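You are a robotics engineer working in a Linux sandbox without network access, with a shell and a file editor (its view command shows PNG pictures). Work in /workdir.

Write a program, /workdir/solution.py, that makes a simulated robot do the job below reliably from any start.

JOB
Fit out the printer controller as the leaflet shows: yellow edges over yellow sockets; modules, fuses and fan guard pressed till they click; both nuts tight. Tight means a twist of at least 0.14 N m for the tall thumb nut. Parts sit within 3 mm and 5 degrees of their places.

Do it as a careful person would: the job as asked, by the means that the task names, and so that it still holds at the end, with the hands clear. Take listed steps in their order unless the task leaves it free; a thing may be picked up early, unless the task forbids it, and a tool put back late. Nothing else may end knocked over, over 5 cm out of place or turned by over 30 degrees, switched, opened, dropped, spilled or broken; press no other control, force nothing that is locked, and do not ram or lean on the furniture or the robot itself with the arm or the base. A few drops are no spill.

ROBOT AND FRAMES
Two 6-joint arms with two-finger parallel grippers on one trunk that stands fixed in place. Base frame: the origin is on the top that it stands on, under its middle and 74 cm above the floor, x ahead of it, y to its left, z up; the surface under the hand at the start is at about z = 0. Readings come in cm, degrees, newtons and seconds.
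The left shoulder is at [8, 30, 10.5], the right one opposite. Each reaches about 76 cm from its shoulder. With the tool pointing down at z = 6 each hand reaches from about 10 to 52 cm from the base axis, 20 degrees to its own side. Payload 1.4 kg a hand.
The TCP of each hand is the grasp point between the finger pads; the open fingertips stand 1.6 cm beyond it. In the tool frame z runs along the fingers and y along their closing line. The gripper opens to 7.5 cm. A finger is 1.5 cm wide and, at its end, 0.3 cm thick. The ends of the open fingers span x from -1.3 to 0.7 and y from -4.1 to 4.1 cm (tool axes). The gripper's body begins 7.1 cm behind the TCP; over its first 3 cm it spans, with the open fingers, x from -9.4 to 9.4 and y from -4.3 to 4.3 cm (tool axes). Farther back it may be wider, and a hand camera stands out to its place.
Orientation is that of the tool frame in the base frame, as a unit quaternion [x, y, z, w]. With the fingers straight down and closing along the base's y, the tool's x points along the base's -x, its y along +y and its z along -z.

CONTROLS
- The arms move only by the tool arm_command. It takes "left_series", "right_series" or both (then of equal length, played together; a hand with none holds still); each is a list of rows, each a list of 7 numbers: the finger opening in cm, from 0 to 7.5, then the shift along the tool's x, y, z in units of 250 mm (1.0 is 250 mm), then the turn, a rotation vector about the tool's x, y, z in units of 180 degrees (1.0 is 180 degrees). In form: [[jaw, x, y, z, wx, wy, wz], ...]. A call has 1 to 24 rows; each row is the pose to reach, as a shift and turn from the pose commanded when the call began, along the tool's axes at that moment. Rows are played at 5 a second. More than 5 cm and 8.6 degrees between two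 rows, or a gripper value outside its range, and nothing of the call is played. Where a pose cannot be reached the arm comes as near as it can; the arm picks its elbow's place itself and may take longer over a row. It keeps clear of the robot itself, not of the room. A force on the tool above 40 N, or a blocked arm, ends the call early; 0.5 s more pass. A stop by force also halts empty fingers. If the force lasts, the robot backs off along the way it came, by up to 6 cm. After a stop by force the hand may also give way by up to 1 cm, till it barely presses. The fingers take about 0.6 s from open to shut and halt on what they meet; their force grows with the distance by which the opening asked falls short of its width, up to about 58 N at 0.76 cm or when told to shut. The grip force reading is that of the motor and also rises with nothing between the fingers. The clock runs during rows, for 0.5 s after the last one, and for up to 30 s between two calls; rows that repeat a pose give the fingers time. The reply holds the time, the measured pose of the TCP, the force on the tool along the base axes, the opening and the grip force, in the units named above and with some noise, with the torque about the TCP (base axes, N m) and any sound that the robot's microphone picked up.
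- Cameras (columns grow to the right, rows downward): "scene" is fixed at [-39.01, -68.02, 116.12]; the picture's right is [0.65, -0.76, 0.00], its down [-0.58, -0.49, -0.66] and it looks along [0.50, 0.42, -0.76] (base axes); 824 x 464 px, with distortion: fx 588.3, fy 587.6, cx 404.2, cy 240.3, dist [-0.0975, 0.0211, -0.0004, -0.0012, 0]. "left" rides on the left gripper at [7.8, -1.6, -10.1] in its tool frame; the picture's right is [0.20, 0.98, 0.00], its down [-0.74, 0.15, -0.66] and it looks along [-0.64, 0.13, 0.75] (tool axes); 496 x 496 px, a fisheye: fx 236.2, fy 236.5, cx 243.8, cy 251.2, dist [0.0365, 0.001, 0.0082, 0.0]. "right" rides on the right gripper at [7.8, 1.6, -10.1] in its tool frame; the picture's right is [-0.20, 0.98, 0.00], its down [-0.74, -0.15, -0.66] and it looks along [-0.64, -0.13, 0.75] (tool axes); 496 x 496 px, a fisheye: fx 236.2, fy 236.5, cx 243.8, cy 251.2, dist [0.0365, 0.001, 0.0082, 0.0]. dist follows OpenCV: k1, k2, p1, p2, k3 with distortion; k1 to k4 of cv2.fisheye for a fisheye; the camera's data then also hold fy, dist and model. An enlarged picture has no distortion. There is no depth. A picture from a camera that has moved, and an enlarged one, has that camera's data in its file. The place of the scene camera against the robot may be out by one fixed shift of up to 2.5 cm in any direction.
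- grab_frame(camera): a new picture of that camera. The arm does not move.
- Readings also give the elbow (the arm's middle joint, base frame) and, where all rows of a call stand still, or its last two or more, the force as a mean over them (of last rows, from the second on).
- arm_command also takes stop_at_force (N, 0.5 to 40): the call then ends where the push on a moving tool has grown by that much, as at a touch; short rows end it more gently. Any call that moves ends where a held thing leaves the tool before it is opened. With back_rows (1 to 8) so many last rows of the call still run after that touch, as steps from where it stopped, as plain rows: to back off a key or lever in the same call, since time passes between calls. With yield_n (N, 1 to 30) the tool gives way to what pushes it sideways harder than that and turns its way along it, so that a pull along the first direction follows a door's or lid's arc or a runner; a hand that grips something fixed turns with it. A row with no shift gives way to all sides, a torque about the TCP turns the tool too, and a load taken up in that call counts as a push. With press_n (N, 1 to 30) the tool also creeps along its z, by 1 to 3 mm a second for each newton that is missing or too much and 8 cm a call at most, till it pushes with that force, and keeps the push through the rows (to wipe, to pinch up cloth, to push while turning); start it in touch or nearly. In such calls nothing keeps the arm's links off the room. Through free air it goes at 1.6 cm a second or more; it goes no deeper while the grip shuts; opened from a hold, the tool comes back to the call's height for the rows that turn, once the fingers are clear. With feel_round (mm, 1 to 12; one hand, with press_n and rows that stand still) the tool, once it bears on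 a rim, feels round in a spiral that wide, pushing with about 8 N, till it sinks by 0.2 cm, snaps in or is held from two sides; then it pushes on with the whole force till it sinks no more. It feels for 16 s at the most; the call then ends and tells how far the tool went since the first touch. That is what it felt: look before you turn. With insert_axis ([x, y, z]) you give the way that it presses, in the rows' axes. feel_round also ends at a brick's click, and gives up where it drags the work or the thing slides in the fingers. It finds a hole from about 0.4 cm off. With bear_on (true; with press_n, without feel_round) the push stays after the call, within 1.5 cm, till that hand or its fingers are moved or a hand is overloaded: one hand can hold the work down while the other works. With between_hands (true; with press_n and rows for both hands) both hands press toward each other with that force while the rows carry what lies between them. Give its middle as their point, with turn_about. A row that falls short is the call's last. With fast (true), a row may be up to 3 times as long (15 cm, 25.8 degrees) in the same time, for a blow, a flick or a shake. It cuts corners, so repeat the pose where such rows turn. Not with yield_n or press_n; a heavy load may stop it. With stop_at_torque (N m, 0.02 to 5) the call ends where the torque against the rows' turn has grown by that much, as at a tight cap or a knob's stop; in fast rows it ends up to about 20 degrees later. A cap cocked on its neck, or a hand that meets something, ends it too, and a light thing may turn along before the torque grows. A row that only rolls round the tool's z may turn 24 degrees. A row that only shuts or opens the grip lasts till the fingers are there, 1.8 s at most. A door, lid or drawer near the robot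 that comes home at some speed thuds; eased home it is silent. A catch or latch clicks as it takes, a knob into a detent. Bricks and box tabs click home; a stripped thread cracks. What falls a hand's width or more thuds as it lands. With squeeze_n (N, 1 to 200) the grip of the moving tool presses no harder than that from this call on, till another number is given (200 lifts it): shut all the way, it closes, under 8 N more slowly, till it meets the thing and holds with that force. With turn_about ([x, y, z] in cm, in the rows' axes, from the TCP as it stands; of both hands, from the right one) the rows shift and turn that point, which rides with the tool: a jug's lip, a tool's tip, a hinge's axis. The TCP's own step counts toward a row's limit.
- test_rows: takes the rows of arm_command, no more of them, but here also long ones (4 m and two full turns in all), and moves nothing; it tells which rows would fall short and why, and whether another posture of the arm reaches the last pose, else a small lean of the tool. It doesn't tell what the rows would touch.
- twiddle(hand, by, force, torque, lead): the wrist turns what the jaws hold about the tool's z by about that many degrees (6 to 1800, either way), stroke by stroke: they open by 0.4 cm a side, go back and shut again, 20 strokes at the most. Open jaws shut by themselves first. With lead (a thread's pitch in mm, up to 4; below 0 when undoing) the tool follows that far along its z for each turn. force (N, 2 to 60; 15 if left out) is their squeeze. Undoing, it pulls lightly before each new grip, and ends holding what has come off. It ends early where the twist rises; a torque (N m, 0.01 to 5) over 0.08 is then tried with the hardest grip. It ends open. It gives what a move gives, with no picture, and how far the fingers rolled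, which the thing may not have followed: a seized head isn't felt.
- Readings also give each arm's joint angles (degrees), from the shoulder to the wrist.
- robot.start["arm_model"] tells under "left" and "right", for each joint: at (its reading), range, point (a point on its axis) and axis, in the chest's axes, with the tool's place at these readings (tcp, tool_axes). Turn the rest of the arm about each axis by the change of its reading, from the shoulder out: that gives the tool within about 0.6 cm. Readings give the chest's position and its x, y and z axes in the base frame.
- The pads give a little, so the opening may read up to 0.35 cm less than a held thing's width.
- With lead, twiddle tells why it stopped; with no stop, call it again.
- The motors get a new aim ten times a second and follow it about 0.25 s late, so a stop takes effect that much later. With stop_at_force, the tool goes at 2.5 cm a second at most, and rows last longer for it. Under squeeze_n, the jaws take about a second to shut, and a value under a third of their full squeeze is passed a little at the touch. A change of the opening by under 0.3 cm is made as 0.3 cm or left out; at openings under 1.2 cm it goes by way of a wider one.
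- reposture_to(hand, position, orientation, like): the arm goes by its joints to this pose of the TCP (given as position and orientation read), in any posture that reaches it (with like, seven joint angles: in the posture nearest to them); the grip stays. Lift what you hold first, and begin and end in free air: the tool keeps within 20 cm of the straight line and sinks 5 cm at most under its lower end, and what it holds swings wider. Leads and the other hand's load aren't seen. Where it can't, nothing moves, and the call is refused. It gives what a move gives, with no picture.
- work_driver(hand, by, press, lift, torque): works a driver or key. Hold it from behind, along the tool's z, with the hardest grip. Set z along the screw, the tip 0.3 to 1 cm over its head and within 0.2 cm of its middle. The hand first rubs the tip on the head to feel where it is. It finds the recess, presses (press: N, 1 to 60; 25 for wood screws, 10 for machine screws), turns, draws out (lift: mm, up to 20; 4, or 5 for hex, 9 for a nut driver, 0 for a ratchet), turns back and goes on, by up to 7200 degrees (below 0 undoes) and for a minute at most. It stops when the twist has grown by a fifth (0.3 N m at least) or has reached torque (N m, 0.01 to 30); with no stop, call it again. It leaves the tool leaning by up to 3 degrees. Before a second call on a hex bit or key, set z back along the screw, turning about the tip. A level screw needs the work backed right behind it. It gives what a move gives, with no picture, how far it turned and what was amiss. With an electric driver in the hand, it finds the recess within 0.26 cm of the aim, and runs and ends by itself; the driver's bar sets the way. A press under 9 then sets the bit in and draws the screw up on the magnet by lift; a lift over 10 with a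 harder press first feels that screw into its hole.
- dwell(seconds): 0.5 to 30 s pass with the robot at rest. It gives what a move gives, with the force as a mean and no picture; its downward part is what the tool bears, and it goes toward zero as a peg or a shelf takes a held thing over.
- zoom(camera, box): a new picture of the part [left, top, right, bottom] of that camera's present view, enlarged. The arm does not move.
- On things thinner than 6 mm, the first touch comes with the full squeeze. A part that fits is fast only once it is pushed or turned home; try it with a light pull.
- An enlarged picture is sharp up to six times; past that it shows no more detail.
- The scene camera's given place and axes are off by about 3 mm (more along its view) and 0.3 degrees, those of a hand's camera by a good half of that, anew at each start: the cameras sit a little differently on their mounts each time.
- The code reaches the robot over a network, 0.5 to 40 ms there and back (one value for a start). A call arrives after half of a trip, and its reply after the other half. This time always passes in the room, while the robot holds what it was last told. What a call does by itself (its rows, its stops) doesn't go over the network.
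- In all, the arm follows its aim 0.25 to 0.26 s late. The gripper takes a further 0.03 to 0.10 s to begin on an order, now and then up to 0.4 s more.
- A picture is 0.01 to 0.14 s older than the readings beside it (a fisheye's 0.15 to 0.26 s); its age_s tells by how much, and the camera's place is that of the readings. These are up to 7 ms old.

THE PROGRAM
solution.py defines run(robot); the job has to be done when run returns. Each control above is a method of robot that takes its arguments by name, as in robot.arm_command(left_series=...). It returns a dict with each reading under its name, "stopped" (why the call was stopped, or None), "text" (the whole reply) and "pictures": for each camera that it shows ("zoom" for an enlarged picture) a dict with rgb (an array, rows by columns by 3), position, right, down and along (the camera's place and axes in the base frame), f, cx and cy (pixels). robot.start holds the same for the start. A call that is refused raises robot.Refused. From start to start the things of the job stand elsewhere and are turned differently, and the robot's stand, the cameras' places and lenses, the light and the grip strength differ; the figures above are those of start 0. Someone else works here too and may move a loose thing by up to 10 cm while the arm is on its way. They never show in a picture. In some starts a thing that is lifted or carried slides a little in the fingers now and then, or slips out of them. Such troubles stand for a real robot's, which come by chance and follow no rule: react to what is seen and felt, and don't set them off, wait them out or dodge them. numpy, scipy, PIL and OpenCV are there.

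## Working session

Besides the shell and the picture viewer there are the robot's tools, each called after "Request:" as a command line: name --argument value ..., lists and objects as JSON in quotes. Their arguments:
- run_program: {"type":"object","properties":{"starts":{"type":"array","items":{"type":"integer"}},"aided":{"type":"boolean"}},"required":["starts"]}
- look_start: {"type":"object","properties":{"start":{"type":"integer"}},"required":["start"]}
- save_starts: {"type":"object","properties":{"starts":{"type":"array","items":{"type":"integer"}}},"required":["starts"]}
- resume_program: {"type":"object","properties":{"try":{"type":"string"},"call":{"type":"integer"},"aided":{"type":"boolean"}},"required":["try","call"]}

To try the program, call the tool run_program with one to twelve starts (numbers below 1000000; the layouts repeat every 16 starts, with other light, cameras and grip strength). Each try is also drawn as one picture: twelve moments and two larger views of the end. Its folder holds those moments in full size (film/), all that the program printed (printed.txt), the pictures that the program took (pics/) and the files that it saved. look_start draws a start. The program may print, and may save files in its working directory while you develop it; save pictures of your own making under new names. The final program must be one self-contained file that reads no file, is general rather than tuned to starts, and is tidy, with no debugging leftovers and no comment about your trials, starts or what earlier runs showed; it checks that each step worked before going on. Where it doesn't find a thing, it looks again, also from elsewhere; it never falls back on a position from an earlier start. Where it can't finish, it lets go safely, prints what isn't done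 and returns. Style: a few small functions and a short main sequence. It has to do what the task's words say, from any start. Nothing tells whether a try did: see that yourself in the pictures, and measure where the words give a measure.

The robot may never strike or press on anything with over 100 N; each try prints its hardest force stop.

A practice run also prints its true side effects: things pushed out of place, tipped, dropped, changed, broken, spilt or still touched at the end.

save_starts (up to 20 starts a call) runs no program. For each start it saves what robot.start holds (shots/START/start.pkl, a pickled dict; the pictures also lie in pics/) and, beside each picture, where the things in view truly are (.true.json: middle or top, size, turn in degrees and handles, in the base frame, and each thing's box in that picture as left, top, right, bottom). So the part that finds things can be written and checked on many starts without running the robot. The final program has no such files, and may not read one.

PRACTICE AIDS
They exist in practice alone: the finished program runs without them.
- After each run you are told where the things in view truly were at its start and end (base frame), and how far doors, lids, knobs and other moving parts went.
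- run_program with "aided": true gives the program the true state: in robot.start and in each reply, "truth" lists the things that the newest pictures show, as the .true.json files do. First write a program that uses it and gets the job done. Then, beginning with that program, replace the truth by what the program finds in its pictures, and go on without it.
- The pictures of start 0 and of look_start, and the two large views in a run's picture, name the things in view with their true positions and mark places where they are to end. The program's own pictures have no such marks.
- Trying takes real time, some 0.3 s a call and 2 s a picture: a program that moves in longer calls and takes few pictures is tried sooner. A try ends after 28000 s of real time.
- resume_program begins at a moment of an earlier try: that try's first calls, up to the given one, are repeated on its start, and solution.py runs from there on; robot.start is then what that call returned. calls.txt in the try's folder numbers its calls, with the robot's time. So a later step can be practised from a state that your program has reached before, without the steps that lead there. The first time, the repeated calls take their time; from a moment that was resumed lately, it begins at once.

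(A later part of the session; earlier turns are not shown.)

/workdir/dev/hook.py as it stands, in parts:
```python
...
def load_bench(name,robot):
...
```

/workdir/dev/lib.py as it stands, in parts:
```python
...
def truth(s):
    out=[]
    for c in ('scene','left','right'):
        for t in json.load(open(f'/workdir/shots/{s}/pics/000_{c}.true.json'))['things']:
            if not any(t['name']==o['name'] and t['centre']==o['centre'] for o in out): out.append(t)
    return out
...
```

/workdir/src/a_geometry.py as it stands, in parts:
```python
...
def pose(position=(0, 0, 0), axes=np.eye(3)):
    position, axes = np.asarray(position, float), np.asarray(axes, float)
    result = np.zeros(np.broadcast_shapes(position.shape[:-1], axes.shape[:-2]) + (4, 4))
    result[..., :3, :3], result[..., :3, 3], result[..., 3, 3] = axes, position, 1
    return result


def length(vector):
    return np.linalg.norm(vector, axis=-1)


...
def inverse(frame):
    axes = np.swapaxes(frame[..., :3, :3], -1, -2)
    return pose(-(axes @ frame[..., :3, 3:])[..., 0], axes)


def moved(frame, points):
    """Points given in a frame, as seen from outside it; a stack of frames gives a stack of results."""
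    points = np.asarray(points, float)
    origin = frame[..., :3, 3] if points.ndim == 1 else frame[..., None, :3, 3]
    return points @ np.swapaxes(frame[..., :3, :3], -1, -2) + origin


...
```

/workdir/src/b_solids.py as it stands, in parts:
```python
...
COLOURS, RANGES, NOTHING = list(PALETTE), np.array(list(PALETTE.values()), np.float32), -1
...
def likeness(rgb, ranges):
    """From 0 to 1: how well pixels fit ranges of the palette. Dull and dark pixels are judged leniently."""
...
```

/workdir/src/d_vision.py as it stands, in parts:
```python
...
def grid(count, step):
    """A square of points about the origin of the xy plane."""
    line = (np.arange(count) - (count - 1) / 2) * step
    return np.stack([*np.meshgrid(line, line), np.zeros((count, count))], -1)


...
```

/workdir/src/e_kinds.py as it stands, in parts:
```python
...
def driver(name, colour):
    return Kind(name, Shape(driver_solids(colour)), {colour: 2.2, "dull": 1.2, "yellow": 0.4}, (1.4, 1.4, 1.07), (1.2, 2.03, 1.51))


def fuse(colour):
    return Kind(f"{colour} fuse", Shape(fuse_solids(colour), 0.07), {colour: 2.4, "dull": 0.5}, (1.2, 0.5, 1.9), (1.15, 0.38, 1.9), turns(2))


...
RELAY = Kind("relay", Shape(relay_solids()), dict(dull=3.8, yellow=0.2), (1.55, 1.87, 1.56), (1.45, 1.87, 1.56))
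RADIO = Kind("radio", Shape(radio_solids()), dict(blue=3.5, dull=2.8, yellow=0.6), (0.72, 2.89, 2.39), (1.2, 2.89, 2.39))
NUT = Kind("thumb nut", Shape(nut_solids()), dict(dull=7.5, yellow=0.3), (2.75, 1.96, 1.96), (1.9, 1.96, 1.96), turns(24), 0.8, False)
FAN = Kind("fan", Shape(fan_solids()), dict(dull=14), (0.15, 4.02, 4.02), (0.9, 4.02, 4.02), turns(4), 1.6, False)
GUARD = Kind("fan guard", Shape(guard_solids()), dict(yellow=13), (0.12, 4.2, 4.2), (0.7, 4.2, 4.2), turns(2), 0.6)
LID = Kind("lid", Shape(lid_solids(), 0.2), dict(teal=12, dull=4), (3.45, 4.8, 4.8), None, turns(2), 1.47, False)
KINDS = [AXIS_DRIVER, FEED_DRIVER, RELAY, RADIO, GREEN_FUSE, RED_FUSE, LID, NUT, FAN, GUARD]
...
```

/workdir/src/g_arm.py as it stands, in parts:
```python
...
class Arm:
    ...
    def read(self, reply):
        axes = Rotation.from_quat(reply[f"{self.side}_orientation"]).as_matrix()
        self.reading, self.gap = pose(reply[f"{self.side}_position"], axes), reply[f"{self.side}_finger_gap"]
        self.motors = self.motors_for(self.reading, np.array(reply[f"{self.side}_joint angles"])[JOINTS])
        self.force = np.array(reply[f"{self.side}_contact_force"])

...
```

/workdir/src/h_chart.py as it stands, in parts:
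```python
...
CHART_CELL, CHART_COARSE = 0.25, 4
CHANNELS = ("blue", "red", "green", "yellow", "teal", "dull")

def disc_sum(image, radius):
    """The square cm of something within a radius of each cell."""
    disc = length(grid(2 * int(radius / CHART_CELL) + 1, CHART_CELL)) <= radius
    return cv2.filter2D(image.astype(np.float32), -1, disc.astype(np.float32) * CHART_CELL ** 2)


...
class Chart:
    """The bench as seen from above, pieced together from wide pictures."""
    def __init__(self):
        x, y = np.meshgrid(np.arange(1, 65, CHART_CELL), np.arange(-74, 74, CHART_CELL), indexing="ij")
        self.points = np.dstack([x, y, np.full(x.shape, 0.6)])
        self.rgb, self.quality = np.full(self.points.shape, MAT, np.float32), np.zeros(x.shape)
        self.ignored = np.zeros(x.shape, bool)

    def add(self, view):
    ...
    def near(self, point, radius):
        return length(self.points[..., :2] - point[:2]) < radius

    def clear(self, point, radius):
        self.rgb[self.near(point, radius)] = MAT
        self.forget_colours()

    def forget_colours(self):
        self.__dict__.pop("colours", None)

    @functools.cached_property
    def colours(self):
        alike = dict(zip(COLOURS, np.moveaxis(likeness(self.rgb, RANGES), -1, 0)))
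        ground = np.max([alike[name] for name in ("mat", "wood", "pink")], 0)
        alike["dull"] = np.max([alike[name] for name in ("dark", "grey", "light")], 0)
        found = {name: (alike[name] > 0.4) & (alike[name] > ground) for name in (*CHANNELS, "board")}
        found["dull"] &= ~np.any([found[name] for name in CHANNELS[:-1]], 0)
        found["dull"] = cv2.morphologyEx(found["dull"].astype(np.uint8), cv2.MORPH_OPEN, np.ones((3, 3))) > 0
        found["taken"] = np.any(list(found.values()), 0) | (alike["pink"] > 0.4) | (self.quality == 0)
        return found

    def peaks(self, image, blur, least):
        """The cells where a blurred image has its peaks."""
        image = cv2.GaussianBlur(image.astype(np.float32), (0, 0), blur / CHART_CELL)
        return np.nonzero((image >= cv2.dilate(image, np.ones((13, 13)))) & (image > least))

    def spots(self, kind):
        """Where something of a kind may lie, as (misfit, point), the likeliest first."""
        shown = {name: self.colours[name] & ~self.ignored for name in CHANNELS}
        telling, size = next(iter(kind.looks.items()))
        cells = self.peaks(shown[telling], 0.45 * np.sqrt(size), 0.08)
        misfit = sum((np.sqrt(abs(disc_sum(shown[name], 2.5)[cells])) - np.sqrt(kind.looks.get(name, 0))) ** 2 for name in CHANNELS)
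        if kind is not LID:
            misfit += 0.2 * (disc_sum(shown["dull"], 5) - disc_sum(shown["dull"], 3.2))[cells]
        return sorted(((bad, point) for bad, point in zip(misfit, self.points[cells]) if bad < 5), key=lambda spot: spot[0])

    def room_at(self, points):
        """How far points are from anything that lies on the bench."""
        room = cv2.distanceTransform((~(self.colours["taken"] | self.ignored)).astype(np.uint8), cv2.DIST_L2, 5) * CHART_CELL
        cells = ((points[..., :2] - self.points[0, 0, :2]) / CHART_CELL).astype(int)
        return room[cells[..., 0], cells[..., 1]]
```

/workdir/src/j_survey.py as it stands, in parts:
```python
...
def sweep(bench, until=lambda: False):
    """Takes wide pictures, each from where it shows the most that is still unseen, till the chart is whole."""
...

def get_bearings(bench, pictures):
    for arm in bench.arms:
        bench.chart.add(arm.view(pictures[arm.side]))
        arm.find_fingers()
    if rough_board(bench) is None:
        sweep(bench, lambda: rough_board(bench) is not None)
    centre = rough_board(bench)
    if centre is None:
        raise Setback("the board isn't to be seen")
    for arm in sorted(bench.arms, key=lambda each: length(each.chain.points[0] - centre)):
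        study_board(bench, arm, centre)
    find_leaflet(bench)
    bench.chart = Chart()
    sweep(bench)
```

```bash
cd /workdir; python - <<'EOF'
p='src/h_chart.py'; s=open(p).read()
s=s.replace('''        self.ignored = np.zeros(x.shape, bool)
''','''        self.ignored, self.plate = np.zeros((2, *x.shape), bool)

    def within(self, frame, *sizes):
        return (abs(moved(inverse(frame), self.points)[..., :2]) < np.divide(sizes, 2)).all(-1)

    def mark(self, board, leaflet):
        """Notes where the fixed things are."""
        self.plate = self.within(board, 17, 25)
        self.ignored = self.within(board, 12.4, 17.4) | self.within(board, 3, 21.2) | self.near(np.zeros(3), 7)
        for side in (1, -1):
            self.ignored |= self.within(pose((6, 30 * side, 0)), 9, 22)
        if leaflet is not None:
            self.ignored |= self.within(leaflet @ pose(14 * X), 29, 43.5)
        self.forget_colours()
''')
old=s[s.index("    def spots(self, kind):"):s.index("    def room_at(")]
new='''    def spots(self, kind):
        """Where something of a kind may lie, as (misfit, point), the likeliest first."""
        shown = {name: self.colours[name] & ~self.ignored for name in CHANNELS}
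        shown["dull"] &= ~self.plate
        telling, size = next(iter(kind.looks.items()))
        cells = self.peaks(shown[telling], 0.45 * np.sqrt(size), 0.06)
        misfit = sum((np.sqrt(abs(disc_sum(shown[name], 2.5)[cells])) - np.sqrt(kind.looks.get(name, 0))) ** 2 * (0.5 if name == "dull" else 1)
                     for name in CHANNELS)
        if kind is not LID:
            misfit += (0.15 if telling == "dull" else 0.04) * (disc_sum(shown["dull"], 5) - disc_sum(shown["dull"], 3.2))[cells]
        spots = [(bad, point) for bad, point in zip(misfit, self.points[cells]) if bad < 7]
        if telling == "dull":
            bright = np.any([disc_sum(shown[name], 1.8) > 0.5 for name in ("blue", "red", "green")], 0)
            spots += [(1.5, point) for point in self.points[self.peaks(shown["yellow"] & self.plate & ~bright, 0.4, 0.06)]]
        return sorted(spots, key=lambda spot: spot[0])

'''
s=s.replace(old,new); open(p,'w').write(s)
p='src/j_survey.py'; s=open(p).read()
s=s.replace('''    bench.chart = Chart()
    sweep(bench)''','''    chart_anew(bench)''').replace('''def get_bearings(''','''def chart_anew(bench):
    bench.chart = Chart()
    bench.chart.mark(bench.board, bench.leaflet)
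    sweep(bench)


def get_bearings(''')
open(p,'w').write(s)
EOF
cd dev; cat > c7.py <<'EOF'
from lib import *
NAMES={'heater relay':'relay','radio module':'radio','controller lid':'lid','cooling fan':'fan','tall thumb nut':'thumb nut'}
stat={}
for f in sorted(glob.glob('benches/*.pkl')):
    s=int(f[8:-4]); b=load_bench(f,None); b.chart.mark(b.board,b.leaflet); T=truth(s)
    for k in KINDS:
        mine=[np.array(t['centre']) for t in T if NAMES.get(t['name'],t['name'])==k.name]; sp=b.chart.spots(k)
        good=lambda p:any(length(p[:2]-c[:2])<(5 if k is LID else 2) for c in mine)
        for c in mine:
            hit=[i for i,(m,p) in enumerate(sp) if length(p[:2]-c[:2])<(5 if k is LID else 2)]
            if not hit: print(s,k.name,c,'MISSING q %.1f'%b.chart.quality[b.chart.near(c,.3)].mean()); continue
            wrong=[(round(m,1),p[:2].round().tolist()) for m,p in sp[:hit[0]] if not good(p)]
            if wrong: print(s,k.name,c,'%.1f'%sp[hit[0]][0],wrong[:4],len(wrong))
            stat.setdefault(k.name,[]).append([disc_sum(b.chart.colours[n]&~b.chart.ignored,2.5)[b.chart.near(sp[hit[0]][1],.01)][0] for n in CHANNELS])
for k,v in stat.items(): print(k,np.median(v,0))
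EOF
python c7.py | sed 's/np.float64//g'
```

```text
0 radio [33.5 26.2  1.4] 1.7 [((1.0), [42.0, 7.0]), ((1.5), [33.0, 46.0])] 2
0 thumb nut [ 31.3 -23.3   1. ] 1.2 [((0.4), [11.0, -6.0]), ((0.5), [39.0, 74.0]), ((0.5), [16.0, 3.0]), ((0.8), [13.0, 10.0])] 5
0 fan [10.4 -6.1  0.5] 0.1 [((0.1), [39.0, 74.0])] 1
1 axis driver [12.4 -6.9  0.7] 1.2 [((0.5), [26.0, 1.0])] 1
1 axis driver [39.8 10.9  1.3] 0.9 [((0.5), [26.0, 1.0])] 1
1 axis driver [ 43.9 -27.3   0.7] 0.7 [((0.5), [26.0, 1.0])] 1
1 relay [46.7 -9.2  0.8] 0.2 [((0.2), [10.0, -53.0])] 1
1 relay [ 17.7 -16.5   0.8] 0.6 [((0.2), [10.0, -53.0]), ((0.4), [5.0, 53.0]), ((0.5), [31.0, -47.0]), ((0.5), [26.0, 22.0])] 4
1 red fuse [25.5 21.2  0.2] MISSING q 2.2
1 thumb nut [ 30.3 -46.8   1. ] 0.5 [((0.2), [10.0, -53.0]), ((0.4), [6.0, 53.0]), ((0.5), [47.0, -9.0])] 3
10 relay [43.  19.9  1. ] 0.2 [((0.2), [27.0, -26.0])] 1
10 relay [48.4 25.8  0.8] 0.3 [((0.2), [27.0, -26.0])] 1
10 radio [19.6 41.1  0.8] MISSING q 2.6
10 thumb nut [ 21.4 -10.1   1. ] 0.7 [((0.3), [19.0, 41.0]), ((0.6), [48.0, 26.0]), ((0.7), [12.0, -13.0])] 3
13 axis driver [24.2 36.1  0.7] 0.9 [((0.6), [48.0, 31.0])] 1
13 axis driver [56.7 26.8  0.7] 0.9 [((0.6), [48.0, 31.0])] 1
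13 axis driver [52.5 21.8  0.7] 1.3 [((0.6), [48.0, 31.0])] 1
13 relay [45.8 -2.1  0.8] 0.2 [((0.2), [26.0, -52.0])] 1
13 thumb nut [ 26.4 -52.1   1. ] 0.5 [((0.4), [30.0, 10.0]), ((0.4), [46.0, -2.0])] 2
14 axis driver [ 20.8 -12.4   0.7] 1.2 [((0.9), [52.0, 22.0])] 1
14 axis driver [16.6 10.6  0.7] 1.9 [((0.9), [52.0, 22.0])] 1
14 relay [ 41.9 -16.5   1.2] 1.5 [((0.2), [18.0, -53.0]), ((0.2), [28.0, -44.0]), ((0.3), [18.0, 66.0]), ((0.3), [19.0, 53.0])] 87
15 feed driver [ 28.3 -22.9   0.9] 1.2 [((1.0), [61.0, 14.0])] 1
15 relay [34.1  0.5  1.2] 1.5 [((0.1), [14.0, -26.0]), ((0.2), [58.0, -70.0]), ((0.2), [14.0, -56.0]), ((0.4), [47.0, -28.0])] 11
15 relay [21.8 -4.7  1.2] 1.5 [((0.1), [14.0, -26.0]), ((0.2), [58.0, -70.0]), ((0.2), [14.0, -56.0]), ((0.4), [47.0, -28.0])] 11
15 radio [36.4  8.5  0.8] 1.0 [((0.7), [39.0, -6.0])] 1
2 axis driver [14.5 14.1  0.7] 1.3 [((0.6), [27.0, -9.0])] 1
2 axis driver [12.4  7.9  0.7] 1.0 [((0.6), [27.0, -9.0])] 1
2 axis driver [41.   5.5  1.1] 1.1 [((0.6), [27.0, -9.0])] 1
2 feed driver [58.3 18.8  0.7] 1.2 [((1.0), [57.0, 36.0]), ((1.0), [57.0, 36.0])] 2
2 thumb nut [ 13.4 -18.8   1. ] 0.4 [((0.3), [21.0, 7.0]), ((0.3), [50.0, 2.0])] 2
3 feed driver [24.8 12.3  0.7] 1.0 [((0.5), [30.0, 42.0])] 1
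3 relay [52.4 28.6  0.8] 0.3 [((0.2), [18.0, -15.0]), ((0.3), [18.0, -74.0])] 2
3 relay [50.1 -9.4  0.8] 0.2 [((0.2), [18.0, -15.0])] 1
3 radio [18.6 17.6  0.8] MISSING q 1.6
3 thumb nut [ 17.7 -14.9   1. ] 0.5 [((0.3), [18.0, 18.0]), ((0.4), [18.0, -74.0]), ((0.4), [50.0, -10.0])] 3
4 axis driver [12.4 14.8  0.7] 1.5 [((1.1), [20.0, 19.0])] 1
4 relay [41.4  5.3  1.2] 1.5 [((0.4), [12.0, -2.0]), ((0.4), [10.0, -8.0]), ((0.5), [32.0, 71.0]), ((0.5), [22.0, -73.0])] 5
4 thumb nut [10.6 -8.5  1. ] 0.4 [((0.4), [22.0, -74.0])] 1
4 thumb nut [13.1 -2.5  1. ] 0.4 [((0.4), [22.0, -74.0])] 1
5 relay [37.4 21.9  1.4] 0.3 [((0.1), [41.0, -36.0]), ((0.1), [20.0, -37.0])] 2
6 radio [28.5 31.7  0.9] 2.0 [((1.5), [35.0, 37.0])] 1
6 thumb nut [26.6  2.   1. ] 1.2 [((0.6), [46.0, 26.0]), ((0.8), [16.0, 16.0]), ((0.8), [34.0, -58.0]), ((0.8), [40.0, -58.0])] 5
7 radio [56.3 37.2  0.8] MISSING q 1.6
7 thumb nut [ 40.9 -15.5   1. ] 0.4 [((0.3), [23.0, 22.0])] 1
7 thumb nut [23.7 -3.4  1. ] 1.0 [((0.3), [23.0, 22.0]), ((0.4), [57.0, 38.0]), ((0.6), [21.0, 14.0]), ((0.9), [50.0, 9.0])] 5
8 axis driver [32.3 46.6  1. ] 0.9 [((0.9), [47.0, 26.0])] 1
8 relay [52.5 40.9  0.8] 0.8 [((0.2), [10.0, 4.0]), ((0.3), [29.0, -20.0]), ((0.4), [53.0, -9.0]), ((0.6), [63.0, -11.0])] 8
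8 radio [46.5 27.   0.8] 0.7 [((0.6), [48.0, 5.0])] 1
9 relay [26.5 28.9  1. ] 0.2 [((0.1), [26.0, -22.0])] 1
axis driver [2.41 0.   0.   0.56 0.   0.  ]
feed driver [ 0.    2.09 -0.    0.81  0.    0.  ]
relay [ 0.    0.   -0.    0.16  0.    3.84]
radio [ 2.25  0.    0.    0.   -0.    4.31]
green fuse [0.   0.   1.97 0.   0.66 0.  ]
red fuse [ 0.    2.56  0.   -0.    0.    0.  ]
lid [ 0.31  0.    0.   -0.   11.59  2.34]
thumb nut [0.   0.   0.   0.44 0.   5.06]
fan [ 0.06  0.    0.   -0.    0.   13.19]
fan guard [-0.   0.   0.  18.5 -0.   0. ]
```

```bash
cd /workdir; python - <<'EOF'
p='src/h_chart.py'; s=open(p).read()
old=s[s.index("    @functools.cached_property"):]
new='''    @functools.cached_property
    def colours(self):
        """Masks of the cells that show each colour, and of those that show anything but bare ground."""
        alike = dict(zip(COLOURS, np.moveaxis(likeness(self.rgb, RANGES), -1, 0)))
        ground = np.max([alike[name] for name in ("mat", "wood", "pink")], 0)
        alike["dull"] = np.max([alike[name] for name in ("dark", "grey", "light")], 0)
        found = {name: (alike[name] > 0.4) & (alike[name] > ground) & ~self.ignored for name in (*CHANNELS, "board", "pink")}
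        bright = np.any([found[name] for name in CHANNELS[:-1]], 0)
        found["dull"] = opened(found["dull"] & ~bright & ~self.plate, 0.4)
        found["thing"] = bright | opened((ground < 0.15) & ~self.ignored & ~self.plate, 0.4)
        found["pink"] = alike["pink"] > 0.4
        return found

    def peaks(self, image, blur, least):
        """A mask of the peaks of a blurred image."""
        image = cv2.GaussianBlur(image.astype(np.float32), (0, 0), blur / CHART_CELL)
        return (image >= cv2.dilate(image, np.ones((13, 13)))) & (image > least)

    def spots(self, kind):
        """Points where something of a kind may lie, the likeliest first."""
        shown, (telling, size) = self.colours, next(iter(kind.looks.items()))
        crowding = (disc_sum(shown["thing"], 5) - disc_sum(shown["thing"], 3.2)) / 46 * (kind is not LID)
        cells = self.peaks(shown["thing"], 0.8, 0.2) & (crowding < 0.4)
        for name in kind.looks.keys() - {"dull"}:
            cells |= self.peaks(shown[name], 0.45 * np.sqrt(kind.looks[name] + 0.3), 0.06)
        misfits = {name: (np.sqrt(abs(disc_sum(shown[name], 2.5))) - np.sqrt(kind.looks.get(name, 0))) ** 2 for name in CHANNELS}
        misfits["dull"] = np.where(self.plate, np.minimum(misfits["dull"], 0.6), misfits["dull"] / (1 if telling == "dull" else 3))
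        misfit = sum(misfits.values()) + crowding * (8 if telling == "dull" else 2)
        cells &= misfit < 6.5
        return self.points[cells][np.argsort(misfit[cells])]

    def at(self, image, points):
        cells = np.round((points[..., :2] - self.points[0, 0, :2]) / CHART_CELL).astype(int).clip(0, np.array(image.shape) - 1)
        return image[cells[..., 0], cells[..., 1]]

    def room(self):
        """How far each cell is from all but open ground."""
        taken = self.colours["thing"] | self.colours["pink"] | self.ignored | self.plate | (self.quality == 0)
        return cv2.distanceTransform((~taken).astype(np.uint8), cv2.DIST_L2, 5) * CHART_CELL

    def heights(self, but, radius):
        """How high what lies in each cell may be, but for what is within a radius of a point."""
        things = self.colours["thing"] & ~self.near(but, radius)
        large = opened(disc_sum(things, 1) > 1.5, 3.2)
        return np.max([0.6 * self.colours["pink"], 1.7 * things, 3.4 * large, 6.3 * (large & self.colours["teal"])], 0)
'''
s=s.replace(old,new)
s=s.replace('''def disc_sum(image, radius):
    """The square cm of something within a radius of each cell."""
    disc = length(grid(2 * int(radius / CHART_CELL) + 1, CHART_CELL)) <= radius
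    return cv2.filter2D(image.astype(np.float32), -1, disc.astype(np.float32) * CHART_CELL ** 2)
''','''def disc(radius):
    return (length(grid(2 * int(radius / CHART_CELL) + 1, CHART_CELL)) <= radius).astype(np.uint8)


def disc_sum(image, radius):
    """The square cm of something within a radius of each cell."""
    return cv2.filter2D(image.astype(np.float32), -1, disc(radius) * CHART_CELL ** 2)


def opened(mask, radius):
    """A mask without what is too narrow for a disc."""
    return cv2.morphologyEx(mask.astype(np.uint8), cv2.MORPH_OPEN, disc(radius)) > 0
''')
open(p,'w').write(s)
p='src/e_kinds.py'; s=open(p).read()
s=s.replace('{colour: 2.2, "dull": 1.2, "yellow": 0.4}','{colour: 2.2, "yellow": 0.6}').replace('{colour: 2.4, "dull": 0.5}','{colour: 2.2}')
s=s.replace("dict(blue=3.5, dull=2.8, yellow=0.6)","dict(blue=1.8, dull=4.3)").replace("dict(dull=7.5, yellow=0.3)","dict(dull=6, yellow=0.3)").replace("dict(dull=14)","dict(dull=13)").replace("dict(yellow=13)","dict(yellow=17)").replace("dict(teal=12, dull=4)","dict(teal=12, dull=3)")
open(p,'w').write(s)
EOF
cd dev; cat > c7.py <<'EOF'
from lib import *
NAMES={'heater relay':'relay','radio module':'radio','controller lid':'lid','cooling fan':'fan','tall thumb nut':'thumb nut'}
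for f in sorted(glob.glob('benches/*.pkl')):
    s=int(f[8:-4]); b=load_bench(f,None); b.chart.mark(b.board,b.leaflet); T=truth(s); seen=[]; out=[]; extra=0
    for k in KINDS:
        mine=[np.array(t['centre']) for t in T if NAMES.get(t['name'],t['name'])==k.name]; t=time.time(); sp=b.chart.spots(k); t=time.time()-t
        for p in sp:
            if not mine: break
            hit=[i for i,c in enumerate(mine) if length(p[:2]-c[:2])<(5 if k is LID else 2)]
            if hit: c=mine.pop(hit[0]); b.chart.clear(c,k.shape.radius+1); seen.append(c)
            elif all(length(p[:2]-q[:2])>2.2 for q in seen):
                seen.append(p); extra+=1
                if not any(length(p[:2]-np.array(t['centre'][:2]))<2.5 for t in T): out.append('%s@%d,%d'%(k.name[:5],*p[:2]))
        if mine: out.append('MISSING %s %s'%(k.name,mine))
    print(s,extra,*out,'%.2f'%t)
EOF
python c7.py
```

```text
0 2 thumb@39,73 0.13
1 8 relay@10,-53 red f@26,51 red f@25,57 red f@28,70 red f@63,43 red f@6,52 MISSING red fuse [array([25.5, 21.2,  0.2])] 0.14
10 2 0.11
13 1 0.14
14 6 relay@16,65 relay@23,65 relay@20,65 relay@34,60 0.15
15 8 relay@57,-70 relay@51,1 relay@58,1 relay@64,1 relay@43,65 relay@36,65 0.14
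2 0 0.18
3 2 0.13
4 2 0.15
5 2 0.13
6 3 thumb@43,-58 0.11
7 5 relay@50,-1 thumb@50,7 0.10
8 5 relay@53,-10 relay@35,-62 relay@27,-71 0.22
9 4 green@24,-72 green@27,21 green@64,-17 0.13
```

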